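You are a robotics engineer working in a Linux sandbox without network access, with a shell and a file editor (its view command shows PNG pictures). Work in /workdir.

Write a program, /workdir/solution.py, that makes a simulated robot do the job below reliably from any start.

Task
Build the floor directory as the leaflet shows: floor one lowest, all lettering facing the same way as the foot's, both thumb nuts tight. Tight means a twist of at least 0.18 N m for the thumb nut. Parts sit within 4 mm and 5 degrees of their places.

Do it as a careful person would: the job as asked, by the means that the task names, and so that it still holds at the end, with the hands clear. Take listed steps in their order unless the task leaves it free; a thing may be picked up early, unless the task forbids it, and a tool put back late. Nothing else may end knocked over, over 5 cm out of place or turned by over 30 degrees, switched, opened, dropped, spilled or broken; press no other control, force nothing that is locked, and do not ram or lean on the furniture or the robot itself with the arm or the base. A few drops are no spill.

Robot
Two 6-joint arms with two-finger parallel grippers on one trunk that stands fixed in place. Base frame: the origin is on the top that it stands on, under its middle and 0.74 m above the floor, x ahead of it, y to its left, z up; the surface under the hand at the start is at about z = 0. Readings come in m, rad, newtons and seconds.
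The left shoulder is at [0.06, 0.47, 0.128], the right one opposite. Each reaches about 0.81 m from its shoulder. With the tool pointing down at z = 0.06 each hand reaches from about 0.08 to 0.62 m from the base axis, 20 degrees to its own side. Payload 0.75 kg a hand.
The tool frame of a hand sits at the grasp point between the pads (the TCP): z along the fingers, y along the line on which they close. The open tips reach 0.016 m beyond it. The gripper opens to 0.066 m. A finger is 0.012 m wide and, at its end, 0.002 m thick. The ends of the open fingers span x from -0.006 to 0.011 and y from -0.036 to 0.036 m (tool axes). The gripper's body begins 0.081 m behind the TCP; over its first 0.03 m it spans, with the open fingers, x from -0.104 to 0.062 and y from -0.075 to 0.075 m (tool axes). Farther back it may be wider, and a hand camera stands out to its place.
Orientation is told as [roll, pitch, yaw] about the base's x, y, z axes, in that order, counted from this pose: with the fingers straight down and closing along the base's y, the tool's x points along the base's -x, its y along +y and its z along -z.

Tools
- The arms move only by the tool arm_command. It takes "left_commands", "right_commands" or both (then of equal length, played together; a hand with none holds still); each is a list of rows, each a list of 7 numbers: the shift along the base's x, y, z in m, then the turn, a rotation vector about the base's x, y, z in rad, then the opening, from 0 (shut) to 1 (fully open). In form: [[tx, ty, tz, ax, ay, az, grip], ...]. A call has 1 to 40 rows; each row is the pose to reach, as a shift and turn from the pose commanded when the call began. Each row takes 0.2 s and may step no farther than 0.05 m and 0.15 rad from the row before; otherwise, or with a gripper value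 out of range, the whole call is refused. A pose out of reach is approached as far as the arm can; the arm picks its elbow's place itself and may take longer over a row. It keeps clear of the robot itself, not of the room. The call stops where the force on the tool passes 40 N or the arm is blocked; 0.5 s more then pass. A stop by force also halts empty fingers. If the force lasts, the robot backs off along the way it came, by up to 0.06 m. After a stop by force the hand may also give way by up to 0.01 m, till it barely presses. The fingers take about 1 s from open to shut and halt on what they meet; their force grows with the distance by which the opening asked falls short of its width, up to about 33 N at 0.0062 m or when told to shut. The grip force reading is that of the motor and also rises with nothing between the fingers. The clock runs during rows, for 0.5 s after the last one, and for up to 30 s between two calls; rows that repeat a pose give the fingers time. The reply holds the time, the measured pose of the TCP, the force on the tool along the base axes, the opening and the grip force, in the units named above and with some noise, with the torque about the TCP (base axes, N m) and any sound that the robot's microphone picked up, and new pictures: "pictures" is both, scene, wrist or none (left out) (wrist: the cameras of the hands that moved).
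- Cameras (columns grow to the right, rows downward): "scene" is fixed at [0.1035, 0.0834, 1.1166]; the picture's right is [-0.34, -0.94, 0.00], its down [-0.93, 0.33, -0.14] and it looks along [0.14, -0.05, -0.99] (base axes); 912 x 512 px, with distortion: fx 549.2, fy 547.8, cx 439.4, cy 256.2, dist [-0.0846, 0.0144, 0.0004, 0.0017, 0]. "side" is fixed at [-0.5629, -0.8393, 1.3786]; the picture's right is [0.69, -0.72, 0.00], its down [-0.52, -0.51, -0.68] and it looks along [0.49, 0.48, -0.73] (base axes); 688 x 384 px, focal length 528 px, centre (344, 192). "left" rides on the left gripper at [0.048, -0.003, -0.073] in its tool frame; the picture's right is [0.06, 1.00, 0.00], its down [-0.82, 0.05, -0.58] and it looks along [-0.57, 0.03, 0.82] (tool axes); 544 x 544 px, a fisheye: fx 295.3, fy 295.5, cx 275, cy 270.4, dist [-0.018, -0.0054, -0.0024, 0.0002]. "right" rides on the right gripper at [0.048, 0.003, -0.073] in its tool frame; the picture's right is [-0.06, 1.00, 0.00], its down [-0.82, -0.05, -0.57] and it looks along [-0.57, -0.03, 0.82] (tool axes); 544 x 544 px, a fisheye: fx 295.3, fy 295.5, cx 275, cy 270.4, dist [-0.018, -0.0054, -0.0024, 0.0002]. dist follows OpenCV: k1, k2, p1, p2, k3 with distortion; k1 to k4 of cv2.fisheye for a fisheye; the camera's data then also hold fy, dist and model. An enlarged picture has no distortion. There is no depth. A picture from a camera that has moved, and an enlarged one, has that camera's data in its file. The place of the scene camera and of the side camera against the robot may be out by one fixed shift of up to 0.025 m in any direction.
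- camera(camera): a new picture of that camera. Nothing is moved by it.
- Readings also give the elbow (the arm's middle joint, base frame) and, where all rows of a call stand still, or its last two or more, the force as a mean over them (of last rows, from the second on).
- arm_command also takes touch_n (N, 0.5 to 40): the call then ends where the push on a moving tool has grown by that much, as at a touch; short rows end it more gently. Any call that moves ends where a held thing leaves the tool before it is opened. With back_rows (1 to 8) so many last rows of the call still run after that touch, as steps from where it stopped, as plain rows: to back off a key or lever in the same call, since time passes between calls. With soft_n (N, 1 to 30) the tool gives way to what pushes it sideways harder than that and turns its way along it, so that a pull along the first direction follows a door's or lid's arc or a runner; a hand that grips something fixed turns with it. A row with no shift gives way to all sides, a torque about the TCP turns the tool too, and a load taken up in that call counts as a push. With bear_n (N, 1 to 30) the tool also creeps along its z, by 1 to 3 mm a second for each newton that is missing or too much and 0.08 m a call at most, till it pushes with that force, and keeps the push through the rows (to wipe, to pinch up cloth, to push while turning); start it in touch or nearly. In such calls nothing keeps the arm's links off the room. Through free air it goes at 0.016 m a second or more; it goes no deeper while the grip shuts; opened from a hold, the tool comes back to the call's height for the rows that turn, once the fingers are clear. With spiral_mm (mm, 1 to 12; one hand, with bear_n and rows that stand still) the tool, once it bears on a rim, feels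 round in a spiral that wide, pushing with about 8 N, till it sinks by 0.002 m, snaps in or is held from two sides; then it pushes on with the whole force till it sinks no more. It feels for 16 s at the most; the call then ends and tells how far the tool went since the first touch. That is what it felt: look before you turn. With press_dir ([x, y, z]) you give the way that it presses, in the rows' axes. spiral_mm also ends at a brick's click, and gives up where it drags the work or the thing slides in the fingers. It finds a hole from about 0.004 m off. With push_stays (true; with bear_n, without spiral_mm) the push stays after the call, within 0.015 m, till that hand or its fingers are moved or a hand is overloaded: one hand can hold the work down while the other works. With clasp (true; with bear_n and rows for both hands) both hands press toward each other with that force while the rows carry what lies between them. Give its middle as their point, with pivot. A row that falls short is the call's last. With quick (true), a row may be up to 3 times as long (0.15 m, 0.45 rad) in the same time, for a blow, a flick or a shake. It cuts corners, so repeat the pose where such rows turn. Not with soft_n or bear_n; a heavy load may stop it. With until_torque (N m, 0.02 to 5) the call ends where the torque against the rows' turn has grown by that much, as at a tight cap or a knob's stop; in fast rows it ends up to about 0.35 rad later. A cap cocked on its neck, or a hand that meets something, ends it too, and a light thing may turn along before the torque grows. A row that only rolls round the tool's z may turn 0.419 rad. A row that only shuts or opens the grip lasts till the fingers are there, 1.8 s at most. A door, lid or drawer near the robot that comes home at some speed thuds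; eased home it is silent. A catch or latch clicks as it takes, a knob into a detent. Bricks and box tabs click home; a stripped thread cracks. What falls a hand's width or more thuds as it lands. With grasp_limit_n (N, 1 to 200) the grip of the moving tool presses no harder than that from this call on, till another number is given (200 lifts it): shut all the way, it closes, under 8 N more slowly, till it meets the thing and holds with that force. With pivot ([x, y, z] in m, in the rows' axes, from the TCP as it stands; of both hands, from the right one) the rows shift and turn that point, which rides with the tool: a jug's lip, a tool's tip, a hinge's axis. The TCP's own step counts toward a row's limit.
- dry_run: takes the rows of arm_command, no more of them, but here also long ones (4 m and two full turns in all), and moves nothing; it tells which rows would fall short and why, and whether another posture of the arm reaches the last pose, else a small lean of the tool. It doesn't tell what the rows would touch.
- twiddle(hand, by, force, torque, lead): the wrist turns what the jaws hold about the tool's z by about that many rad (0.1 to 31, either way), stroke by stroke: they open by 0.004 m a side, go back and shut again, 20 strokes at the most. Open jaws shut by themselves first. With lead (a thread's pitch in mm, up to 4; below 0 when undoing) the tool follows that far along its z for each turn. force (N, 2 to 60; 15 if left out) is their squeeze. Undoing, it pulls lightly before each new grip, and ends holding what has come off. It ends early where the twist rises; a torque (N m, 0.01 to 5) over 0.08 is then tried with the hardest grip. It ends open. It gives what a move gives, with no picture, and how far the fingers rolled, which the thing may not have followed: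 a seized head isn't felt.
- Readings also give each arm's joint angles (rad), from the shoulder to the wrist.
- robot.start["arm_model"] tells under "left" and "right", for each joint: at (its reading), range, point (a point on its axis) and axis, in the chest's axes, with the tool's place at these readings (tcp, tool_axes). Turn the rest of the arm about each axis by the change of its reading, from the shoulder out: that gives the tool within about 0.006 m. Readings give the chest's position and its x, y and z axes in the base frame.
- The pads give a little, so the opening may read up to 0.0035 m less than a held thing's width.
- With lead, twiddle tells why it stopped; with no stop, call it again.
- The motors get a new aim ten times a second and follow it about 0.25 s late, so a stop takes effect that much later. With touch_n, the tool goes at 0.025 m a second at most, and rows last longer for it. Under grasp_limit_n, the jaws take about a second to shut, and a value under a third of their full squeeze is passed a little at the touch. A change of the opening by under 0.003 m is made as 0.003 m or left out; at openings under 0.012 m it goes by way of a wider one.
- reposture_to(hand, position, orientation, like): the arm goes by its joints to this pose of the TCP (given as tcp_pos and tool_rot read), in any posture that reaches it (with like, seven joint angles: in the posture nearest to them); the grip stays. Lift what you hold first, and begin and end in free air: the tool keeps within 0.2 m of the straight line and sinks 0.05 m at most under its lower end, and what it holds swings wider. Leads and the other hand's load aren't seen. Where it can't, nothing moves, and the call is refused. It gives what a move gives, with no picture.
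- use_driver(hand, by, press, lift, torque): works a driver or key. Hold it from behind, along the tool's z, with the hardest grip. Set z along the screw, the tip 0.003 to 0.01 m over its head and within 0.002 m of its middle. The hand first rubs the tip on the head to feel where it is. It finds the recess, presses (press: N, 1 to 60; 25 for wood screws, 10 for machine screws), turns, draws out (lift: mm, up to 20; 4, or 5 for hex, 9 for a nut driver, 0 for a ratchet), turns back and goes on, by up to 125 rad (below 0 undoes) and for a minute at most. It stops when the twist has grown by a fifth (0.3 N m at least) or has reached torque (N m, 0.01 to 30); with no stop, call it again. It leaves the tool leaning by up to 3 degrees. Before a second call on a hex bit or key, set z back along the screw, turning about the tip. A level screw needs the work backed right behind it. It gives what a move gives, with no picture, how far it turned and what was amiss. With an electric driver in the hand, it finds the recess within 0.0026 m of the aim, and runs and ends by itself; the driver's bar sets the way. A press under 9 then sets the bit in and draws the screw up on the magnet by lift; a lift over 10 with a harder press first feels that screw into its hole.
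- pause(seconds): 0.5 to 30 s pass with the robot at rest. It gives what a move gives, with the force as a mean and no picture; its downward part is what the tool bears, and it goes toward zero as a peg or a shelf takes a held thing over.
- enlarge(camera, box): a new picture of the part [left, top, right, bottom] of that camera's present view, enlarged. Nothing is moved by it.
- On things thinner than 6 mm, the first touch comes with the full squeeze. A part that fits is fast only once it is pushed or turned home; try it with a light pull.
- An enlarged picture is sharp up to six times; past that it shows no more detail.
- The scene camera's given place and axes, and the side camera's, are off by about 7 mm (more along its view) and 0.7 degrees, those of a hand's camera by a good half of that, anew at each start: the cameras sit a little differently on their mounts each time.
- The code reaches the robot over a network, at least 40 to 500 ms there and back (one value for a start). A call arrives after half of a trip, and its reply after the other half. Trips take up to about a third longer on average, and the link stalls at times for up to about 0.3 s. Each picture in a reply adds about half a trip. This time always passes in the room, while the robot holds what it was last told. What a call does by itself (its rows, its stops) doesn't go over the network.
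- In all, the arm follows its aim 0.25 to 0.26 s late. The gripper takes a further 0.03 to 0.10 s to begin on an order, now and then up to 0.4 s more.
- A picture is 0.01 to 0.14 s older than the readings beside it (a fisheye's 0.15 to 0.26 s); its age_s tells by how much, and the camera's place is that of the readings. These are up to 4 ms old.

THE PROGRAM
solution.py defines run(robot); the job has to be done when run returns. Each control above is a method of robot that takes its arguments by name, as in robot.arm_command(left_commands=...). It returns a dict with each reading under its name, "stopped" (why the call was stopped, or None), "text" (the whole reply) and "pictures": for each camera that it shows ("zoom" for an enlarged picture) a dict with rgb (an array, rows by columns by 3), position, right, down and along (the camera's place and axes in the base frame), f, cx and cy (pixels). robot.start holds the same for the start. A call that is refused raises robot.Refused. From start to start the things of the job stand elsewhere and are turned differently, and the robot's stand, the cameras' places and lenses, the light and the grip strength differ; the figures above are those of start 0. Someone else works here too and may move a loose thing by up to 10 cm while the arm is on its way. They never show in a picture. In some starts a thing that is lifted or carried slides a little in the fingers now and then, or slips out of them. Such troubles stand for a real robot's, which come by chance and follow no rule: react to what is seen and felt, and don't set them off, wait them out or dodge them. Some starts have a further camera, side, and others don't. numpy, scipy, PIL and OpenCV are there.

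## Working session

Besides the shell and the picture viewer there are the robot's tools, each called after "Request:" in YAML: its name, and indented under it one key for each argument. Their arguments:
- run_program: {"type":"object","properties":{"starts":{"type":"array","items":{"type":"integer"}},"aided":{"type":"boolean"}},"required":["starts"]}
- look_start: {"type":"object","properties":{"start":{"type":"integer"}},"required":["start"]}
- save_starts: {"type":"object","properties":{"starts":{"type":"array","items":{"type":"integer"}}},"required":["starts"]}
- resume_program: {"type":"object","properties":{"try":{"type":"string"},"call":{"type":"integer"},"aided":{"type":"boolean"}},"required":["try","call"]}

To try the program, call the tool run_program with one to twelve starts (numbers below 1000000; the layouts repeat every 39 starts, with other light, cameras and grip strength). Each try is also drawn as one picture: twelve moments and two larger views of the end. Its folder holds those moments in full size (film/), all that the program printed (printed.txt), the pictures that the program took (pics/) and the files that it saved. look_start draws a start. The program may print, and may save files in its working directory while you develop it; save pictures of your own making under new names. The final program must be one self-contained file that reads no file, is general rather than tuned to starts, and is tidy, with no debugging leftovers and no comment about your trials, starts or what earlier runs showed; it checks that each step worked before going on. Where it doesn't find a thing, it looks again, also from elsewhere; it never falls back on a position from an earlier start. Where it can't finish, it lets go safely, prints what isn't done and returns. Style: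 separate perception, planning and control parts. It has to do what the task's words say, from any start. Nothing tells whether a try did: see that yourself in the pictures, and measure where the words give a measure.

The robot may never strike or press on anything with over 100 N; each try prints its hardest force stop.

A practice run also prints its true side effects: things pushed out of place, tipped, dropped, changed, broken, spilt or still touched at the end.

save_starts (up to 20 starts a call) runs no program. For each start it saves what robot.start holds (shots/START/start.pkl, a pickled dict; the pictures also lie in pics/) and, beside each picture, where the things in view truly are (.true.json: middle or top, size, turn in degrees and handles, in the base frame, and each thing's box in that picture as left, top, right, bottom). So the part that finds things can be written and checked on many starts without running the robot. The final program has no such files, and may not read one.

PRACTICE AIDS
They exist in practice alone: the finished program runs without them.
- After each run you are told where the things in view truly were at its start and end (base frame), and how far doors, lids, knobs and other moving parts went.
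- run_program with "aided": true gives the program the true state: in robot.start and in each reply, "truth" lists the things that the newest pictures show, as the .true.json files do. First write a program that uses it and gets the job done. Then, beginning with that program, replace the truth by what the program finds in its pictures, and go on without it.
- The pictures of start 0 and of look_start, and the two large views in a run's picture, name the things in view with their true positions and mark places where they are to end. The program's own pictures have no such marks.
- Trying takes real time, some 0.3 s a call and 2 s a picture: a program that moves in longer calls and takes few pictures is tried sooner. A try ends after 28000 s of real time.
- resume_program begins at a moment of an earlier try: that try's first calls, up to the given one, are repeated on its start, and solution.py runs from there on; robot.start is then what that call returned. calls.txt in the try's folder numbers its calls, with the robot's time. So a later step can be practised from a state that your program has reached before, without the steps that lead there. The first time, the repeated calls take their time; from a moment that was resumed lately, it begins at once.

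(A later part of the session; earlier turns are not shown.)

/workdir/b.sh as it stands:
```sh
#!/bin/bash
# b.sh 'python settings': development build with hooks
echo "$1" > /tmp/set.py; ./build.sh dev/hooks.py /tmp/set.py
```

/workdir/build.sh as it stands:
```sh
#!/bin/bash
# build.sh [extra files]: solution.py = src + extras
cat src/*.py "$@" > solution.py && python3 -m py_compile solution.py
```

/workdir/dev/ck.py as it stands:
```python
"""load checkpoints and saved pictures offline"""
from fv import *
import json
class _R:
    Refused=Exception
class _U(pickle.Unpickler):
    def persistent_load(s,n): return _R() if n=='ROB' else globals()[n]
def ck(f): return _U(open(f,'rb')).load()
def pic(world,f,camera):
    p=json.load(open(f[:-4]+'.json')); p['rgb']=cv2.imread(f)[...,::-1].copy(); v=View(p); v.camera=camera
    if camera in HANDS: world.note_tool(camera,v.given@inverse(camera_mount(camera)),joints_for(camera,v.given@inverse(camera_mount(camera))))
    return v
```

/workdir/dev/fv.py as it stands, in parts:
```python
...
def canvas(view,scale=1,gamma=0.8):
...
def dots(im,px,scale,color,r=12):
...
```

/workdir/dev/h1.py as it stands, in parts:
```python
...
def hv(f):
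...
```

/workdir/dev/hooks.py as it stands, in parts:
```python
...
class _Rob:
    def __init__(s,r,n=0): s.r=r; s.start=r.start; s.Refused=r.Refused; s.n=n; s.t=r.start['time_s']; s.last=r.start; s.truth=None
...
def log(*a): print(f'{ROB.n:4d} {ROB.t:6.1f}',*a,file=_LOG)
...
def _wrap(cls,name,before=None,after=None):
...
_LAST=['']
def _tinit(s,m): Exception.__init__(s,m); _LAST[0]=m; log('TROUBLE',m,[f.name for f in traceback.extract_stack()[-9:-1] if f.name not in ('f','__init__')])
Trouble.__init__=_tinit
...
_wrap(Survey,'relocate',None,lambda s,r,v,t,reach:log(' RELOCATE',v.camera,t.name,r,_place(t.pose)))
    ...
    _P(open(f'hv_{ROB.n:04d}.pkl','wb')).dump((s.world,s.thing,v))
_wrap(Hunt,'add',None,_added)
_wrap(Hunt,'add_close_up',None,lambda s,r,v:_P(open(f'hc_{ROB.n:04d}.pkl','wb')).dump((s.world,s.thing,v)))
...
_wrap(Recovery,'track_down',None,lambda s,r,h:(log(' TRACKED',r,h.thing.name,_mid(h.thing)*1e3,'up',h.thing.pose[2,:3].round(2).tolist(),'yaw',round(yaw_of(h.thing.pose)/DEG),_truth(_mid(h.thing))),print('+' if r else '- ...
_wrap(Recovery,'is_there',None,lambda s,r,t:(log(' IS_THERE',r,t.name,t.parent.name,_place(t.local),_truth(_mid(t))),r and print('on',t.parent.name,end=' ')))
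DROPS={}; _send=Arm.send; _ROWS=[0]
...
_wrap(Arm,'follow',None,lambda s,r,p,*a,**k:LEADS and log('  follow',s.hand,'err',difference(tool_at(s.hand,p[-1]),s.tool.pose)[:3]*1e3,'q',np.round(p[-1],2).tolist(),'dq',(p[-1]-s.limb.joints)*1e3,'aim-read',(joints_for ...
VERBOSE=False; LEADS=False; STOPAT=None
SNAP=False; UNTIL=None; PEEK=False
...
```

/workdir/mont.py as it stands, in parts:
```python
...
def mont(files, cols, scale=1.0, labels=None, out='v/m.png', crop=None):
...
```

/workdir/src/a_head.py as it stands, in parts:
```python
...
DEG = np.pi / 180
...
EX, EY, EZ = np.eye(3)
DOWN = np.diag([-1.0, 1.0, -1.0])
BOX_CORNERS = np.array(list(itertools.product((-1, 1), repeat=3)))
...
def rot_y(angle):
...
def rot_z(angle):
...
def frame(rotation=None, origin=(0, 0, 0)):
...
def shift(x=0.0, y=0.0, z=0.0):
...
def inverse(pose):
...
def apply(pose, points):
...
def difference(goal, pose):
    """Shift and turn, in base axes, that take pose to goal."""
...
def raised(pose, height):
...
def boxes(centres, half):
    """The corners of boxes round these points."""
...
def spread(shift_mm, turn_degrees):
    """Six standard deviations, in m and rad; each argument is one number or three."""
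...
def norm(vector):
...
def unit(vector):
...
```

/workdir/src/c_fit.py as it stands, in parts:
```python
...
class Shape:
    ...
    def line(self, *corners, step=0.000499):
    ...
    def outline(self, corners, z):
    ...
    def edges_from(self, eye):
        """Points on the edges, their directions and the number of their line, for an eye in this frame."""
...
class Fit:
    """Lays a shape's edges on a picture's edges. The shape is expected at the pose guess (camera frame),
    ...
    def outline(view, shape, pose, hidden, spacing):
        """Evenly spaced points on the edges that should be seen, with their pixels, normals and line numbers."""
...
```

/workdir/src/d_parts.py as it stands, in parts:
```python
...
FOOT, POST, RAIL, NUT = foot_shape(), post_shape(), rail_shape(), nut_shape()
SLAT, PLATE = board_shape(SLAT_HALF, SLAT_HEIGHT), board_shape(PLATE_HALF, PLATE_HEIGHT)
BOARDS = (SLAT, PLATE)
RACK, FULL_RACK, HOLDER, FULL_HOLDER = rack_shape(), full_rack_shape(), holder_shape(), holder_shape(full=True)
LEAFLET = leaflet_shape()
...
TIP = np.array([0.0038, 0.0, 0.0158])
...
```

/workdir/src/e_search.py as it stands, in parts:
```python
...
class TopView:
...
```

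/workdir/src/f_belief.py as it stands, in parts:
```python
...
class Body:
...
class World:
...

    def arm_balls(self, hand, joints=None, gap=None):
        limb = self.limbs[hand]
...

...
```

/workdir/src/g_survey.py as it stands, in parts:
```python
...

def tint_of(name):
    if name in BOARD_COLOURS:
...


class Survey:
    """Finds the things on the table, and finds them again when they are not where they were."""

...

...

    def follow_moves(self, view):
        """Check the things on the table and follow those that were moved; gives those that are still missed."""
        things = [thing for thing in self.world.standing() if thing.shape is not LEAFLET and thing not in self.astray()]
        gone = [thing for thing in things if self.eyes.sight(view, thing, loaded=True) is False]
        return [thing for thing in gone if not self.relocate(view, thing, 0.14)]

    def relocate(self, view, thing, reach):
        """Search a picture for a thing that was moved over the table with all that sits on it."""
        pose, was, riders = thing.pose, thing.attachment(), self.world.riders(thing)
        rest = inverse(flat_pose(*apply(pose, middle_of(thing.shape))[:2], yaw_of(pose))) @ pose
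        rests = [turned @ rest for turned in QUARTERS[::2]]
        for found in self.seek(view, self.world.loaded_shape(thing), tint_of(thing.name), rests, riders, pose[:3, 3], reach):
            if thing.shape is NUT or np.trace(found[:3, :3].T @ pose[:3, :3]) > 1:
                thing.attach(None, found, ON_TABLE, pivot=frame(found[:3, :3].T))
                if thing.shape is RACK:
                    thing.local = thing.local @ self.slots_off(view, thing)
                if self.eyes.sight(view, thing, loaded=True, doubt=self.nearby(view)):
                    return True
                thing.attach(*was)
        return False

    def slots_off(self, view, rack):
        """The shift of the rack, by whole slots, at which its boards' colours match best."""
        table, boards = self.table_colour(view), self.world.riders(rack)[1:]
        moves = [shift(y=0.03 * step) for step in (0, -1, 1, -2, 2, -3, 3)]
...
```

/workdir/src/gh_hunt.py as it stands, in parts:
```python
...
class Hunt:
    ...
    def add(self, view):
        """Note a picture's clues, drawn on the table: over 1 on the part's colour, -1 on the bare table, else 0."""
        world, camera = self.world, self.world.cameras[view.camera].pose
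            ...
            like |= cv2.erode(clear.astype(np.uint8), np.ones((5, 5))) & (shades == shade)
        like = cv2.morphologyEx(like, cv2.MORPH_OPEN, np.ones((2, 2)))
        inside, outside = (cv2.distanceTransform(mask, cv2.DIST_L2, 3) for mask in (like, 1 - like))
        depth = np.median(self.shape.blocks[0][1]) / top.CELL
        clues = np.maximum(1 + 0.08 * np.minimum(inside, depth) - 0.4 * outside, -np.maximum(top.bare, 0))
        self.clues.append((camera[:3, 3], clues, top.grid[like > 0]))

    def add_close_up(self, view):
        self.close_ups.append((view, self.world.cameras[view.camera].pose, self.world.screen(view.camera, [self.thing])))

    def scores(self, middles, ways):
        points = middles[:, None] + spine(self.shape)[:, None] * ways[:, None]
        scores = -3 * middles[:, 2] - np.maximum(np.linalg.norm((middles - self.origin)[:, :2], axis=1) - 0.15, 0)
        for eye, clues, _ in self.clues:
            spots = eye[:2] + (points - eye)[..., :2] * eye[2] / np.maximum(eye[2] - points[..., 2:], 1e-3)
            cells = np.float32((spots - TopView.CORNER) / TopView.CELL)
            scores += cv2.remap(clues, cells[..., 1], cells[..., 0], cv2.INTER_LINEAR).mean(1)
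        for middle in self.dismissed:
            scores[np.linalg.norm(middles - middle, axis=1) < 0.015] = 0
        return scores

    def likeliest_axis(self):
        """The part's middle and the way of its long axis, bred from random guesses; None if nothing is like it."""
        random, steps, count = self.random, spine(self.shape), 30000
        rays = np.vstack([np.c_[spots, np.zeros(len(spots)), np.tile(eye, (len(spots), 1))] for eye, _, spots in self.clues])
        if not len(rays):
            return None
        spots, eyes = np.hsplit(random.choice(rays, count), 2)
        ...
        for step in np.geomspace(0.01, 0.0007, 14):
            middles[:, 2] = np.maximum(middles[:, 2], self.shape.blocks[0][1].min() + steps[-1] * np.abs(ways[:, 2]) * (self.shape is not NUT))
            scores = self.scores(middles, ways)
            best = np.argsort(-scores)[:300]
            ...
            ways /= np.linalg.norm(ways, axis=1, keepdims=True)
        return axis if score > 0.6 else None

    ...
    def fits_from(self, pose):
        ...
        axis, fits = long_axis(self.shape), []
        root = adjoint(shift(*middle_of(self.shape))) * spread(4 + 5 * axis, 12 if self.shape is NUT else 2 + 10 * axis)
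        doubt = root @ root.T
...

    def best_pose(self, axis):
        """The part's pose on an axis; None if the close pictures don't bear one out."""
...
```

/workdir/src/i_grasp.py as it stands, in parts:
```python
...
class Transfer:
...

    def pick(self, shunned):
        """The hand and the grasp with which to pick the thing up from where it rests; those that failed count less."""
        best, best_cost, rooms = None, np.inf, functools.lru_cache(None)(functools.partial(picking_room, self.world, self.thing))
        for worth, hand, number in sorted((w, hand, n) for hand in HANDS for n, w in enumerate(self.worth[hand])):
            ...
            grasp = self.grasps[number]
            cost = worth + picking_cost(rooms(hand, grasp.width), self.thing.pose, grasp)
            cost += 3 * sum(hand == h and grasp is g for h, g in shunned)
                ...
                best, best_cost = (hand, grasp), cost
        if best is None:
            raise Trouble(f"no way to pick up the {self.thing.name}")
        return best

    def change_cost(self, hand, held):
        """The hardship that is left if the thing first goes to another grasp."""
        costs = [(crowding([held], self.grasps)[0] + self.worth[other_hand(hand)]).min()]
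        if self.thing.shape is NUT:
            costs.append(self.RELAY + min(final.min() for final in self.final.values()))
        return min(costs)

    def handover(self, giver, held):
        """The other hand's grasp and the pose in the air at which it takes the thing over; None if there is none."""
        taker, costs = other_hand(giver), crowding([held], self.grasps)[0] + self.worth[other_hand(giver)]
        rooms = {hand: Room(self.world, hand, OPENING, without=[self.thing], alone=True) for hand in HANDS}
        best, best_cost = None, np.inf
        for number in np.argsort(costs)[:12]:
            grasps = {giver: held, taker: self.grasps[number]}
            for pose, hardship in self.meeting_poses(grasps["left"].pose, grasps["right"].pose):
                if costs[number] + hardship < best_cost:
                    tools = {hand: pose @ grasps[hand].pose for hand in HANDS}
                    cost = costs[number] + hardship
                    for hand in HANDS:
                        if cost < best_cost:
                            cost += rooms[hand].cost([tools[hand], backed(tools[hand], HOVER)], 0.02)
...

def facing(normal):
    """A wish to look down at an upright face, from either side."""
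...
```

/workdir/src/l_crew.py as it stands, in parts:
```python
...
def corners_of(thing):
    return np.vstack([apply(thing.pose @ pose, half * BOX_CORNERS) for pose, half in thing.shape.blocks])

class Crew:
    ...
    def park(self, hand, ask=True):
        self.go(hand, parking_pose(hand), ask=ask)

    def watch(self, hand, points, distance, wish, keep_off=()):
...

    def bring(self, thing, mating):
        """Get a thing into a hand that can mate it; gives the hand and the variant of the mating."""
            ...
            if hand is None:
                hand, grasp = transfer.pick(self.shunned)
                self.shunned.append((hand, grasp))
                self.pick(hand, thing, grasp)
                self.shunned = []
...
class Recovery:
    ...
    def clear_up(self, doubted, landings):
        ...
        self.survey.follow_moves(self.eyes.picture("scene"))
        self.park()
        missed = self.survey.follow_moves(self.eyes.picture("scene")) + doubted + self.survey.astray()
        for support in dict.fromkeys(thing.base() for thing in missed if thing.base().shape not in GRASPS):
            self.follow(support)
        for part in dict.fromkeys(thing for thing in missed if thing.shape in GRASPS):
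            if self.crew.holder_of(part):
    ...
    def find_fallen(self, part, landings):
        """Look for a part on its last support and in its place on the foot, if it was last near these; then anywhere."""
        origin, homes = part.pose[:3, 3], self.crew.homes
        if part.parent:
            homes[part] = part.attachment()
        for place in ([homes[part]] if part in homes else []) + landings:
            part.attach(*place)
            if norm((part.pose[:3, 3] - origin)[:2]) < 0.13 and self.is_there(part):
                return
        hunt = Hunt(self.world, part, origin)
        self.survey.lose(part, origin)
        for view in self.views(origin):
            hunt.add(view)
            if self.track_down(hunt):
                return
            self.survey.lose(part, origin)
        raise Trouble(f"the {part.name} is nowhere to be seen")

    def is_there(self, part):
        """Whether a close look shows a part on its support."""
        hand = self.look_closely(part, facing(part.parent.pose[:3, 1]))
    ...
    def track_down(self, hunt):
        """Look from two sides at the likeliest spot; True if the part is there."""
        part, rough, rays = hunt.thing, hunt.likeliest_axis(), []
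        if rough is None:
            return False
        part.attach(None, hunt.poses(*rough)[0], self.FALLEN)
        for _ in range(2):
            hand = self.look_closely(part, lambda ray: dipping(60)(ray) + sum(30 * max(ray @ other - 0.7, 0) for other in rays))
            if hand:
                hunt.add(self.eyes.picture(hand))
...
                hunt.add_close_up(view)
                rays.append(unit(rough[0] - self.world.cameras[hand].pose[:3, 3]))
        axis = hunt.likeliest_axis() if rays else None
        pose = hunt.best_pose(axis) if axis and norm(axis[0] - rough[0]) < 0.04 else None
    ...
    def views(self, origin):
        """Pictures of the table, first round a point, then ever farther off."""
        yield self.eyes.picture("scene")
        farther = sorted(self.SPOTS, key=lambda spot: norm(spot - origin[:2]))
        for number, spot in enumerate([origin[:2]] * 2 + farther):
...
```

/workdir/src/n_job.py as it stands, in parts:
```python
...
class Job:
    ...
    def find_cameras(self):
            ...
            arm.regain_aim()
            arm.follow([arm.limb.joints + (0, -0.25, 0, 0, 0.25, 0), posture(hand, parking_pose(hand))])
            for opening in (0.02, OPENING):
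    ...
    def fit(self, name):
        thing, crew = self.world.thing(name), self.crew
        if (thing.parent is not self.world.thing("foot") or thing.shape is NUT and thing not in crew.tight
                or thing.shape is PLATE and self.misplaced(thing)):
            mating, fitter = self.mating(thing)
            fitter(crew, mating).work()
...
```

```bash
cd /workdir && python3 - <<'E'
import sys,re; sys.path.insert(0,'dev'); from ed import *
cut('g','    def follow_moves','    def slots_off','''    def follow_moves(self, view):
        """Check the things on the table. A part that is gone counts as lost; the foot, the rack and the holder
        are followed, and those of them that are still missed are given."""
        things = [thing for thing in self.world.standing() if thing.shape is not LEAFLET and thing not in self.astray()]
        gone = [thing for thing in things if self.eyes.sight(view, thing, loaded=True) is False]
        for part in gone:
            if part.shape in LOOSE_PARTS:
                self.lose(part, part.pose[:3, 3])
        return [thing for thing in gone if thing.shape not in LOOSE_PARTS and not self.relocate(view, thing, 0.14)]

    def relocate(self, view, thing, reach):
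        """Search a picture for a support that was moved over the table with all that sits on it."""
        pose, was, riders = thing.pose, thing.attachment(), self.world.riders(thing)
        for found in self.seek(view, self.world.loaded_shape(thing), SOUGHT[thing.name][1], QUARTERS[::2], riders, pose[:3, 3], reach):
            if found[:3, 0] @ pose[:3, 0] > 0:
                thing.attach(None, found, ON_TABLE)
                if thing.shape is RACK:
                    thing.local = thing.local @ self.slots_off(view, thing)
                if self.eyes.sight(view, thing, loaded=True, doubt=self.nearby(view)):
                    return True
                thing.attach(*was)
        return False

''')
cut('g','def tint_of','class Survey','')
sub('d','BOARDS = (SLAT, PLATE)','BOARDS, LOOSE_PARTS = (SLAT, PLATE), (SLAT, PLATE, POST, RAIL, NUT)')
sub('l','shape not in GRASPS','shape not in LOOSE_PARTS',0)
sub('l','shape in GRASPS','shape in LOOSE_PARTS',0)
sub('f','''    def arm_balls(''','''    def sunk(self, points, skip):
        """How deep points lie in the table or in the things other than skip."""
        blocks = [(inverse(t.pose @ pose), half) for t in self.things if t is not skip for pose, half in t.shape.blocks]
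        return np.max([(half - np.abs(apply(back, points))).min(-1) for back, half in blocks] + [-points[..., 2]], axis=0)

    def arm_balls(''')
cut('gh','        like = cv2.morphologyEx','    def add_close_up','''        inside, outside = (cv2.distanceTransform(mask, cv2.DIST_L2, 3) for mask in (like, 1 - like))
        clues = np.maximum(np.interp(inside - outside, (-5, 0, 3.5, 9), (-1, 0, 1, 1.2)), -np.maximum(top.bare, 0))
        self.clues.append((camera[:3, 3], np.float32(clues), top.grid[inside > 1.5]))

''')
sub('gh','over 1 on the part\'s colour, -1 on the bare table, else 0.','1 well within the part\'s colour, -1 on the bare table, else 0.')
cut('gh','    def scores','    def likeliest_axis','''    def scores(self, middles, ways):
        """Clues count for an axis, the less the more it points at the camera. Against it count lying far from
        where the part fell, high up, or in other things."""
        steps = spine(self.shape)
        points = middles[:, None] + steps[:, None] * ways[:, None]
        sunk = np.maximum(self.world.sunk(points[:, 1::4], self.thing) + self.shape.blocks[0][1].min(), 0).mean(1)
        scores = -3 * middles[:, 2] - 60 * sunk - np.maximum(np.linalg.norm((middles - self.origin)[:, :2], axis=1) - 0.15, 0)
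        for eye, clues, _ in self.clues:
            spots = eye[:2] + (points - eye)[..., :2] * eye[2] / np.maximum(eye[2] - points[..., 2:], 1e-3)
            cells = np.float32((spots - TopView.CORNER) / TopView.CELL)
            weight = np.minimum(np.linalg.norm(spots[:, -1] - spots[:, 0], axis=1) / (1.6 * steps[-1]), 1)
            scores += weight * cv2.remap(clues, cells[..., 1], cells[..., 0], cv2.INTER_LINEAR).mean(1)
        for middle in self.dismissed:
            scores[np.linalg.norm(middles - middle, axis=1) < 0.02] = 0
        return scores

''')
sub('gh','''            middles[:, 2] = np.maximum(middles[:, 2], self.shape.blocks[0][1].min() + steps[-1] * np.abs(ways[:, 2]) * (self.shape is not NUT))
''','')
sub('gh','return axis if score > 0.6 else None','return axis if score > 0.5 else None')
sub('gh','spread(4 + 5 * axis,','spread(5 + 4 * axis,')
cut('gh','    def best_pose',None,'''    def merit(self, fits, pose):
        block, half = self.shape.blocks[0]
        sunk = self.world.sunk(apply(pose @ block, half * BOX_CORNERS * (1, 1, 1)), self.thing).max()
        return sum(fit.score - 0.4 * fit.count for fit in fits) * (1 - 20 * np.clip(sunk - 0.002, 0, 0.02))

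    def best_pose(self, axis):
        """The part's pose on an axis; None if the close pictures don't bear one out."""
        fits, pose = max(map(self.fits_from, self.poses(*axis)), key=lambda item: self.merit(*item))
        if min(fit.count for fit in fits) > 25 and min(fit.match for fit in fits) > 0.7 and max(fit.match for fit in fits) > 0.8:
            return pose
        self.dismissed.append(axis[0])
        return None


''')
sub('gh','half * BOX_CORNERS * (1, 1, 1)','half * BOX_CORNERS')
sub('l','''        self.go(hand, parking_pose(hand), ask=ask)
''','''        if norm(difference(parking_pose(hand), self.arms[hand].tool.pose)) > 0.03:
            self.go(hand, parking_pose(hand), ask=ask)
''')
cut('l','        origin, homes = part.pose','    def is_there','''        origin, homes = part.pose[:3, 3], self.crew.homes
        hunt, views = Hunt(self.world, part, origin), self.views(origin)
        hunt.add(next(views))
        if part.parent:
            homes[part] = part.attachment()
        for place in ([homes[part]] if part in homes else []) + landings:
            part.attach(*place)
            if norm((part.pose[:3, 3] - origin)[:2]) < 0.1 and self.is_there(part):
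                return
        self.survey.lose(part, origin)
        for view in views:
            hunt.add(view)
            if self.track_down(hunt):
                return
            self.survey.lose(part, origin)
        raise Trouble(f"the {part.name} is nowhere to be seen")

''')
cut('l','        part, rough, rays = hunt','        axis = hunt.likeliest_axis() if','''        part, rough, rays = hunt.thing, hunt.likeliest_axis(), []
        if rough is None:
            return False
        part.attach(None, hunt.poses(*rough)[0], self.FALLEN)
        for _ in range(2):
            hand = self.look_closely(part, from_elsewhere(rays, rough[1] * (part.shape is not NUT)))
            if hand:
                hunt.add(self.eyes.picture(hand))
                view = self.eyes.picture(hand, boxes(corners_of(part), 0.012))
                hunt.add_close_up(view)
                rays.append(unit(rough[0] - self.world.cameras[hand].pose[:3, 3]))
''')
sub('l','''        yield self.eyes.picture("scene")
        farther''','''        self.park()
        yield self.eyes.picture("scene")
        farther''')
sub('i','''def facing(normal):''','''def from_elsewhere(rays, axis):
    """A wish to look down across an axis, and from another side of it than these rays do."""
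    def across(ray):
        return unit(ray - axis * (ray @ axis))

    return lambda ray: dipping(60)(ray) + 4 * (ray @ axis) ** 2 + sum(30 * max(across(ray) @ across(other) - 0.75, 0) for other in rays)


def facing(normal):''')
sub('i','''    def pick(self, shunned):
        """The hand and the grasp with which to pick the thing up from where it rests; those that failed count less."""
''','''    def pick(self, pose, shunned=()):
        """The hand and the grasp with which to pick the thing up from a pose, or None; those that failed count less."""
''')
sub('i','picking_cost(rooms(hand, grasp.width), self.thing.pose, grasp)','picking_cost(rooms(hand, grasp.width), pose, grasp)')
sub('i','''        if best is None:
            raise Trouble(f"no way to pick up the {self.thing.name}")
        return best
''','''        return best

    def drag(self):
        """How shut fingertips can draw the thing into the open: the hand, its grasp and the move; or None."""
        pose, shape = self.thing.pose, self.thing.shape
        block, half = shape.blocks[0]
        points = apply(pose, shape.edges_from(np.zeros(3))[0][::20]) + 0.002 * EZ
        top = apply(pose, middle_of(shape)) + np.abs(pose[2, :3]) @ (half * (1 - long_axis(shape))) * EZ
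        turns = [rot_z(bearing * np.pi / 4) @ rot_y(tilt * DEG) @ DOWN @ quarter[:3, :3]
                 for bearing in range(8) for tilt in (5, 25, 45) for quarter in QUARTERS]
        tools = [frame(rotation, top - rotation @ TIP) for rotation in turns]
        rooms = {hand: Room(self.world, hand, 0.0, touching=[self.thing], alone=True) for hand in HANDS}
        for length, bearing in itertools.product((0.05, 0.08, 0.11, 0.14), np.arange(16) * np.pi / 8):
            move = length * rot_z(bearing) @ EX
            sunk = self.world.sunk(points + np.linspace(0, 1.2, 15)[:, None, None] * move, self.thing).max(1)
            if sunk.max() <= max(sunk[0], 0) + 0.001 and self.pick(shift(*0.7 * move) @ pose):
                cost, hand, number = min((rooms[hand].cost([tool, backed(tool, HOVER), shift(*move) @ tool], 0.003), hand, number)
                                         for hand in HANDS for number, tool in enumerate(tools))
                if cost < np.inf:
                    return hand, inverse(pose) @ tools[number], move
        return None
''')
sub('i','the hand, its grasp and the move; or None.','the hand, its pose on the thing and the move; or None.')
sub('l','''                hand, grasp = transfer.pick(self.shunned)
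                self.shunned.append((hand, grasp))
''','''                hand, grasp = transfer.pick(thing.pose, self.shunned) or self.drag(thing, transfer)
                self.shunned.append((hand, grasp))
''')
sub('l','''    def bring(self''','''    def drag(self, thing, transfer):
        """Draw a part that can't be picked up where it lies into the open. It has to be found again after that."""
        plan = None if thing.parent else transfer.drag()
        if plan is None:
            raise Trouble(f"no way to pick up the {thing.name}")
        hand, touch, move = plan
        arm, step = self.arms[hand], min(corners_of(thing)[:, 2].min(), 0.008)
        self.go(hand, backed(thing.pose @ touch, HOVER), 0.0)
        self.look(hand, [thing])
        tool = thing.pose @ touch
        arm.settle(raised(tool, 0.008), [TIP], 0.002, 0.002, tries=2)
        arm.line(raised(tool, -0.004), pace=0.15, free=False)
        thing.local = shift(*move) @ thing.local
        arm.line(shift(*move) @ raised(tool, -0.004 - step), pace=0.2, free=False)
        arm.line(raised(arm.tool.pose, LIFT))
        raise Lost(thing)

    def bring(self''')
sub('n','''        thing, crew = self.world.thing(name), self.crew
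''','''        thing, crew = self.world.thing(name), self.crew
        if thing in crew.survey.astray():
            raise Lost(thing)
''')
sub('n','arm.follow([arm.limb.joints + (0, -0.25, 0, 0, 0.25, 0), posture','arm.follow([np.minimum(arm.limb.joints + (0, -0.25, 0, 0, 0.25, 0), POSTURE_HIGH), posture')
H='dev/hooks.py'
sub(H,"_wrap(Recovery,'is_there'","_wrap(Transfer,'drag',None,lambda s,r:(log(' DRAG',r and (r[0],(s.thing.pose@r[1])[:3,2].round(2).tolist(),r[2]*1e3)),print('drag' if r else 'nodrag',end=' ')))\n_wrap(Recovery,'is_there'")
sub(H,"def _tinit(s,m): Exception.__init__(s,m); _LAST[0]=m;","def _tinit(s,m):\n    if 'nowhere' in m and QUIT: raise RuntimeError(m)\n    Exception.__init__(s,m); _LAST[0]=m;")
sub(H,"VERBOSE=False;","QUIT=True; VERBOSE=False;")
sub(H,"_wrap(Hunt,'add',None,_added)","_wrap(Hunt,'add',None,_added); Recovery.SPOTS=[]")
E
cat > dev/h2.py <<'E'
"""offline hunts: h2.py run call call ... (hv and hc files)"""
from h1 import *
h=None
for n in sys.argv[2:]:
    f=glob.glob(f'/workdir/runs/{sys.argv[1]}/h[vc]_{int(n):04d}.pkl')[0]; w,t,v=hv(f)
    h=h or Hunt(w,t,t.pose[:3,3]); h.world,h.thing=w,t
    (h.add if '/hv_' in f else h.add_close_up)(v)
    if '/hv_' in f: t0=time.time(); a=h.likeliest_axis(); print(n,v.camera,a and (a[0]*1e3,a[1].round(2),h.scores(a[0][None],a[1][None])),round(time.time()-t0,1))
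if h.close_ups:
    R=sorted(((h.merit(*r),r) for r in map(h.fits_from,h.poses(*a))),key=lambda x:-x[0])
    for m,(F,p) in R[:4]: print(round(m),[(f.count,round(f.match,2)) for f in F],apply(p,middle_of(t.shape))*1e3,p[2,:3].round(2))
    ims=[]
    for v,c,hid in h.close_ups[-2:]:
        im=canvas(v); dots(im,Fit.outline(v,t.shape,inverse(c)@R[0][1][1],hid,7)[1],1,(0,255,0)); ims.append(im)
    mont(ims,2,1,None,'/workdir/v/a.png')
E
cd dev; python3 h1.py 029_start113 029_start140; ls ../runs/029_start140/h[vc]_05[89]*; python3 h2.py 029_start140 590 592 593 595 596;  python3 h2.py 029_start113 79 87
```

```text
0079 first post None 1.6 0.8
0234 first post None 1.7 1.2
0322 first post None 1.5 1.1
0471 first post None 1.7 0.8
0621 first post None 1.8 1.1
0771 first post None 1.7 1.2
0074 first post None 1.7 1.2
0226 first post None 1.6 1.2
0324 second post None 1.7 1.1
0484 orange None 1.5 0.0
0590 yellow (array([0.2944, 0.0284, 0.0115]), array([0.0356, 0.9994, 0.0016])) 1.4 1.2
../runs/029_start140/hc_0593.pkl
../runs/029_start140/hc_0596.pkl
../runs/029_start140/hv_0590.pkl
../runs/029_start140/hv_0592.pkl
../runs/029_start140/hv_0595.pkl
590 scene (array([294.3876,  28.3774,  11.5143]), array([0.04, 1.  , 0.  ]), array([0.9969])) 1.3
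592 left (array([294.5946,  29.2667,  11.4485]), array([0.04, 1.  , 0.  ]), array([2.0178])) 1.3
595 left (array([294.7354,  29.4621,  11.436 ]), array([-0.03, -1.  , -0.  ]), array([3.0536])) 2.3
231 [(251, 1.0), (214, 1.0)] [293.1897  27.1206  11.9168] [-0.    1.   -0.02]
161 [(173, 0.99), (147, 0.99)] [292.3232  27.125   11.3612] [ 0.    0.97 -0.23]
120 [(156, 0.95), (142, 0.98)] [286.794   27.0355   4.4705] [0.01 0.91 0.41]
112 [(171, 0.95), (89, 0.87)] [292.4216  27.2006  11.055 ] [ 0.01  0.8  -0.61]
79 scene None 1.1
87 right (array([ 245.1655, -386.2757,   24.3584]), array([0.06, 0.98, 0.17]), array([0.8845])) 1.3
```

```bash
cd /workdir && tail -n 1 runs/029_start1*/log.txt; ls -l --time-style=full-iso runs/029_start1*/ck_00[01]* | cut -c30-; ls runs/029_start140/ck_* | tail -9; ./b.sh 'DROPS=drops(0); DROPS["yellow"]=[]'
```

```text
==> runs/029_start113/log.txt <==
 922 2650.4 END real 3452

==> runs/029_start140/log.txt <==
 640 1236.7 END real 1680
220 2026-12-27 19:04:09.505566110 +0000 runs/029_start113/ck_0016_25.5.pkl
745 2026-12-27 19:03:42.910107314 +0000 runs/029_start140/ck_0002_2.1.pkl
runs/029_start140/ck_0550_1103.7.pkl
runs/029_start140/ck_0560_1118.7.pkl
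runs/029_start140/ck_0579_1144.5.pkl
runs/029_start140/ck_0596_1173.8.pkl
runs/029_start140/ck_0602_1184.9.pkl
runs/029_start140/ck_0608_1192.5.pkl
runs/029_start140/ck_0614_1200.3.pkl
runs/029_start140/ck_0620_1207.9.pkl
runs/029_start140/ck_0626_1215.8.pkl
```

```bash
cd /workdir && ls && wc -l src/* && cat b.sh build.sh && cat dev/hooks.py
```

```text
__pycache__
b.sh
build.sh
dev
err.pkl
exp
layouts.pkl
mk.sh
mont.py
pics
runs
shots
solution.py
src
src_bak_022
src_bak_028
start0
v
   149 src/a_head.py
    56 src/b_arm.py
   252 src/c_fit.py
   161 src/d_parts.py
   134 src/e_search.py
   312 src/f_belief.py
   230 src/g_survey.py
   137 src/gh_hunt.py
   192 src/h_room.py
   282 src/i_grasp.py
   175 src/j_mate.py
   128 src/k_control.py
   323 src/l_crew.py
   322 src/m_fitter.py
   154 src/n_job.py
  3007 total
#!/bin/bash
# b.sh 'python settings': development build with hooks
echo "$1" > /tmp/set.py; ./build.sh dev/hooks.py /tmp/set.py
#!/bin/bash
# build.sh [extra files]: solution.py = src + extras
cat src/*.py "$@" > solution.py && python3 -m py_compile solution.py


# ---- development hooks (not part of the final program) ----
import pickle,time,glob,io,os,sys,traceback
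_SH={n:v for n,v in list(globals().items()) if isinstance(v,Shape)}
_G=globals(); _T0=time.time(); _LOG=open('log.txt','w',buffering=1); np.set_printoptions(precision=1,suppress=True,linewidth=220)
class _Rob:
    def __init__(s,r,n=0): s.r=r; s.start=r.start; s.Refused=r.Refused; s.n=n; s.t=r.start['time_s']; s.last=r.start; s.truth=None
    def __getattr__(s,n):
        def f(**k):
            if STOPAT and s.n>=STOPAT: raise RuntimeError('STOPAT')
            try: r=getattr(s.r,n)(**k)
            except s.Refused as e: s.n+=1; log('REFUSED',n,e); raise
            s.n+=1; s.t=r.get('time_s',s.t); s.last=r
            if r.get('truth'): s.truth=r['truth']
            if r.get('stopped') or n=='twiddle': log('STOP' if r.get('stopped') else 'CALL',n,r.get('stopped'),r['text'][:300].replace('\n',' | ') if n!='arm_command' else '')
            for l in r['text'].split('\n'):
                if n in('arm_command','pause','reposture_to') and (VERBOSE or not l.startswith(('time_s','left_','right_','chest')) and 'joints allow' not in l): log('TEXT',l[:250])
            return r
        return f
def log(*a): print(f'{ROB.n:4d} {ROB.t:6.1f}',*a,file=_LOG)
class _P(pickle.Pickler):
    def persistent_id(s,o):
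        if isinstance(o,_Rob): return 'ROB'
        if isinstance(o,Shape):
            for n,v in _SH.items():
                if v is o: return n
        if isinstance(o,type) and _G.get(o.__name__) is o and o.__module__==Shape.__module__: return o.__name__
class _U(pickle.Unpickler):
    def persistent_load(s,n): return ROB if n=='ROB' else _G[n]
def _vstate(s): return {k:v for k,v in s.__dict__.items() if k not in ('tone','logs')}
View.__getstate__=_vstate
def checkpoint(tag):
    for a in JOB.crew.arms.values(): a.reply={k:v for k,v in a.reply.items() if k!='pictures'}
    JOB.crew.views={k:v for k,v in JOB.crew.views.items() if 0}; tr=JOB.__dict__.pop('troubles')
    c=JOB.crew.survey.card; JOB.crew.survey.card=None if 'survey' in JOB.done else c
    _P(open(f'ck_{ROB.n:04d}_{ROB.t:.1f}.pkl','wb')).dump(JOB); JOB.crew.survey.card=c; JOB.troubles=tr; log('CHECKPOINT',tag,f'real {time.time()-_T0:.0f}')
def _canvas(view): return (255*(view.rgb[...,::-1]/255)**.75).astype(np.uint8)
def _dots(im,px,color):
    for u in px: cv2.circle(im,(int(u[0]*16),int(u[1]*16)),11,color,-1,cv2.LINE_AA,4)
_fit=Eyes.fit
def _fit2(s,view,body,*a,**k):
    f=_fit(s,view,body,*a,**k)
    if not hasattr(view,'im'): view.im=_canvas(view); view.n=ROB.n
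    if f.count: _dots(view.im,Fit.outline(view,f.shape,f.pose,f.hidden,7)[1],(0,255,0) if f.match>.6 else (0,0,255))
    cv2.imwrite(f'o_{view.n:04d}.jpg',view.im,[1,88]); m=f.root@f.x
    log(f'  fit {view.camera:5s} {body.name:11s} n={f.count:3d} m={f.match:.2f} |x|={norm(f.x):.1f}',m[:3]*1e3,m[3:]/DEG)
    return f
Eyes.fit=_fit2
def _wrap(cls,name,before=None,after=None):
    old=getattr(cls,name)
    def f(s,*a,**k):
        if before: before(s,*a,**k)
        r=old(s,*a,**k)
        if after: after(s,r,*a,**k)
        return r
    setattr(cls,name,f)
def _gs(g): return f'pad{apply(g.pose,PAD)*1e3} z{g.pose[:3,2].round(2).tolist()} x{g.pose[:3,0].round(1).tolist()}'
def _place(T): return f'{T[:3,3]*1e3} {turn_vector(T)/DEG}'
def _force(a): return np.array(a.reply.get(a.hand+'_ft_force',(0,0,0)))
_wrap(Crew,'close_on',lambda s,h,t,g,**k:log('CLOSE_ON',h,t.name,_gs(g)),lambda s,r,h,t,g,**k:log(' held',_gs(s.held(h)),'gap',round(s.arms[h].limb.gap*1e3,1)))
_wrap(Crew,'travel',None,lambda s,r,h,q,*a,**k:log(' travel',h,s.arms[h].tool.pose[:3,3]*1e3,'err',difference(tool_at(h,q),s.arms[h].tool.pose)[:3]*1e3))
_wrap(Crew,'bring',None,lambda s,r,*a:(log('BROUGHT',r),checkpoint('brought')))
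_wrap(Fitter,'measure',None,lambda s,r,*a,**k:log(' measured',_place(s.place()),'sd',(lambda J:np.sqrt(np.diag(J@s.world.belief.cov@J.T)))(s.world.belief.relation(s.thing,s.foot))*1e3,s.world.load(s.hand) and _gs(s.crew.held(s.hand))))
_wrap(Fitter,'hover',None,lambda s,r,p,pts,*a,**k:log(' hover',r,(apply(s.place(),pts)-apply(p,pts)).ravel()*1e3,'F',_force(s.arm)))
def _slid(s,r,*p,**k):
    d=difference(s.place(),p[-1]); log(' slide',d[:3]*1e3,d[3:]/DEG,'F',_force(s.arm))
    if PEEK: peek(s)
    if SNAP and s.thing.shape is not POST: s.crew.eyes.robot.enlarge(camera=s.watcher,box=s.crew.eyes._box(s.watcher,apply(s.foot.pose,(s.sights[:,None]+.02*BOX_CORNERS).reshape(-1,3))) or [40,40,500,500])
_wrap(Fitter,'slide',None,_slid)
_steps=Job.steps
def _steps2(s):
    for name,step in _steps(s):
        if name in s.done: continue
        log('STEP',name); yield name,step
        checkpoint('after '+name); 0
        if name==UNTIL: return
Job.steps=_steps2
def peek(s):
    global log
    w=s.world; saved=pickle.loads(pickle.dumps([w.belief.cov]+[getattr(m,'local',getattr(m,'offset',None)) for m in w.belief.members])); L=log; log=lambda *a:None
    s.thing.loosen(spread(1,1.5)); l0=s.thing.local.copy(); s.crew.look(s.watcher,s.targets()+[s.thing],apply(s.foot.pose,boxes(s.sights,.03))); log=L
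    if s.thing.shape is POST: c=POST_HALF*s.variant[1]; d=(apply(inverse(s.seat)@s.place(),c)-c-(0,0,.028))*1e3*(*-s.variant[1][:2],1)
    else: d=_place(s.place())
    log('   PEEK',d,'inhand',difference(s.thing.local,l0)[3:]/DEG)
    w.belief.cov=saved[0]
    for m,v in zip(w.belief.members,saved[1:]): setattr(m,'local' if hasattr(m,'local') else 'offset',v)
_wrap(Belief,'worst',None,lambda s,r,b,o,p:log('  worst',o.name,r*1e3))
def _rolled(a,r,ang,step,**k): ang>0 and log(f' roll {ang:.2f} q6 {a.limb.read[5]:.3f} lag {joints_for(a.hand,a.aim,a.limb.read)[5]-a.limb.read[5]:.3f} twist {a.twist():.2f} gap {a.limb.gap*1e3:.1f}',apply(a.tool.pose,NutFitter.GRIP)*1e3,[(x['centre'],x['yaw']) for x in ROB.truth or [] if x['name']=='thumb nut' and x['centre'][2]>.1])
_wrap(Arm,'roll',None,_rolled)
_wrap(NutFitter,'take_hold',None,lambda s,r,*a:log(' hold',apply(inverse(s.arm.tool.pose)@s.thing.pose,.0105*EZ)*1e3,f'height {s.height()*1e3:.1f} tilt {180-lean_of(s.arm.tool.pose)/DEG:.1f} force {a[2]}',apply(s.arm.tool.pose,s.GRIP)*1e3))
_wrap(Eyes,'catch_up',None,lambda s,r,v,b:log('  CATCHUP',b.name,r))
_wrap(Fitter,'withdraw',lambda s:(log('WITHDRAW'),print('retry',s.thing.name,end='; ')))
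_LAST=['']
def _tinit(s,m):
    if 'nowhere' in m and QUIT: raise RuntimeError(m)
    Exception.__init__(s,m); _LAST[0]=m; log('TROUBLE',m,[f.name for f in traceback.extract_stack()[-9:-1] if f.name not in ('f','__init__')])
Trouble.__init__=_tinit
_wrap(Recovery,'clear_up',lambda s,d,p:(log('RECOVER',[t.name for t in d]),print('; recover',_LAST[0][:50],ROB.n,end=' '),checkpoint('trouble')),lambda s,r,*a:log('RECOVERED'))
_wrap(Survey,'relocate',None,lambda s,r,v,t,reach:log(' RELOCATE',v.camera,t.name,r,_place(t.pose)))
_wrap(Survey,'orient',None,lambda s,r,v,t:r and log(' REORIENT',t.name))
_wrap(Survey,'slots_off',None,lambda s,r,v,t:r[1,3] and log(' SLOTS_OFF',r[1,3]))
_wrap(Survey,'lose',lambda s,t,o:log(' LOSE',t.name,o*1e3))
def _truth(p): return [(x['name'],(np.array(x['centre'])*1e3).round().tolist(),(np.array(x['size'])*1e3).round().tolist(),x.get('yaw')) for x in ROB.truth or [] if 'centre' in x and norm(np.array(x['centre'])-p)<.035]
def _mid(t): return apply(t.pose,middle_of(t.shape))
def _added(s,r,v):
    c=s.clues[-1][1]; cv2.imwrite(f'h_{ROB.n:04d}.png',np.uint8(np.clip(90+90*c,0,255))[::-1,::-1]); log('  clues',v.camera,len(s.clues[-1][2]))
    _P(open(f'hv_{ROB.n:04d}.pkl','wb')).dump((s.world,s.thing,v))
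_wrap(Hunt,'add',None,_added); Recovery.SPOTS=[]
_wrap(Hunt,'add_close_up',None,lambda s,r,v:_P(open(f'hc_{ROB.n:04d}.pkl','wb')).dump((s.world,s.thing,v)))
_wrap(Hunt,'likeliest_axis',None,lambda s,r:log('  AXIS',r and (r[0]*1e3,r[1].round(2).tolist(),s.scores(r[0][None],r[1][None]).round(2).tolist())))
_wrap(Hunt,'fits_from',None,lambda s,r,p:log('  fit roll',[(f.count,round(f.match,2)) for f in r[0]],round(sum(f.score-.4*f.count for f in r[0])),apply(r[1],middle_of(s.shape))*1e3,r[1][2,:3].round(2).tolist()))
_wrap(Recovery,'track_down',None,lambda s,r,h:(log(' TRACKED',r,h.thing.name,_mid(h.thing)*1e3,'up',h.thing.pose[2,:3].round(2).tolist(),'yaw',round(yaw_of(h.thing.pose)/DEG),_truth(_mid(h.thing))),print('+' if r else '-',end=' ')))
_wrap(Transfer,'drag',None,lambda s,r:(log(' DRAG',r and (r[0],(s.thing.pose@r[1])[:3,2].round(2).tolist(),r[2]*1e3)),print('drag' if r else 'nodrag',end=' ')))
_wrap(Recovery,'is_there',None,lambda s,r,t:(log(' IS_THERE',r,t.name,t.parent.name,_place(t.local),_truth(_mid(t))),r and print('on',t.parent.name,end=' ')))
DROPS={}; _send=Arm.send; _ROWS=[0]
def _send2(s,aims,*a,**k):
    t=s.world.load(s.hand); plan=t and DROPS.get(t.name)
    if not plan or k or s.opening>0: return _send(s,aims,*a,**k)
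    if _ROWS[0]+len(aims)<plan[0]: _ROWS[0]+=len(aims); return _send(s,aims,*a,**k)
    n=max(plan.pop(0)-_ROWS[0],1); _ROWS[0]=0; _send(s,aims[:n])
    log('DROP',t.name,_mid(t)*1e3); print('DROP',t.name,end=' '); s.opening=s.limb.gap+.008
    with contextlib.suppress(Stopped): _send(s,(aims[n:]+aims[-1:]*2)[:2])
    with contextlib.suppress(Stopped): _send(s,[s.aim]*4)
    s.opening=s.limb.gap; _W=JOB.crew.widths; _W[s.hand]=-1
    raise Stopped('dropped')
Arm.send=_send2
def drops(seed,names=PARTS,most=60,each=1):
    r=np.random.default_rng(seed+int(os.path.basename(os.getcwd()).split('_')[1][5:]))
    return {n:r.integers(3,most,each).tolist() for n in names}
_wrap(Fitter,'off',None,lambda s,r,*a:log(' off',r.ravel()*1e3))
_ink=ink
def ink(w,v,t,T,p):
    r=_ink(w,v,t,T,p); _INK.append(r*1e3); return r
_INK=[]; _lw=lettered_way
def lettered_way(w,v,t):
    _INK.clear(); r=_lw(w,v,t); log('  ink',t.name,' '.join('-' if x!=x else f'{x:.0f}' for x in _INK)); return r
_wrap(Job,'last_look',None,lambda s,r:[log(' FINAL',t.name,_place(t.local)) for t in s.world.riders(s.world.thing('foot'))[1:]])
_wrap(Arm,'follow',None,lambda s,r,p,*a,**k:LEADS and log('  follow',s.hand,'err',difference(tool_at(s.hand,p[-1]),s.tool.pose)[:3]*1e3,'q',np.round(p[-1],2).tolist(),'dq',(p[-1]-s.limb.joints)*1e3,'aim-read',(joints_for(s.hand,s.aim,s.limb.read)-s.limb.read)*1e3,'side',s.side,'bias',s.bias.ravel()*1e3))
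QUIT=True; VERBOSE=False; LEADS=False; STOPAT=None
SNAP=False; UNTIL=None; PEEK=False
def run(robot):
    global ROB,JOB
    ROB=_Rob(robot); t=robot.start['time_s']
    if t>0:
        start=os.path.basename(os.getcwd()).split('_')[1]
        F=sorted(glob.glob(f'/workdir/runs/*_{start}*/ck_*.pkl'),key=lambda f:(round(abs(float(f.split('_')[-1][:-4])-t),1),[-ord(c) for c in f]))
        ROB.n=int(F[0].split('_')[-2]); JOB=_U(open(F[0],'rb')).load(); log('RESUMED',F[0],t)
    else: JOB=Job(ROB)
    c=JOB.crew; c.survey.__dict__.pop('astray',None); JOB.troubles=(Trouble,ROB.Refused,np.linalg.LinAlgError)
    for o,k,v in ((c,'views',{}),(c,'shunned',[]),(c,'homes',{})): o.__dict__.setdefault(k,v)
    try: JOB.work()
    except Exception as e:
        log(traceback.format_exc()); print('FAILED',repr(e))
        if not isinstance(e,RuntimeError): JOB.give_up()
    print('done',JOB.done[-1:],ROB.n,round(ROB.t)); log('END',f'real {time.time()-_T0:.0f}')
```

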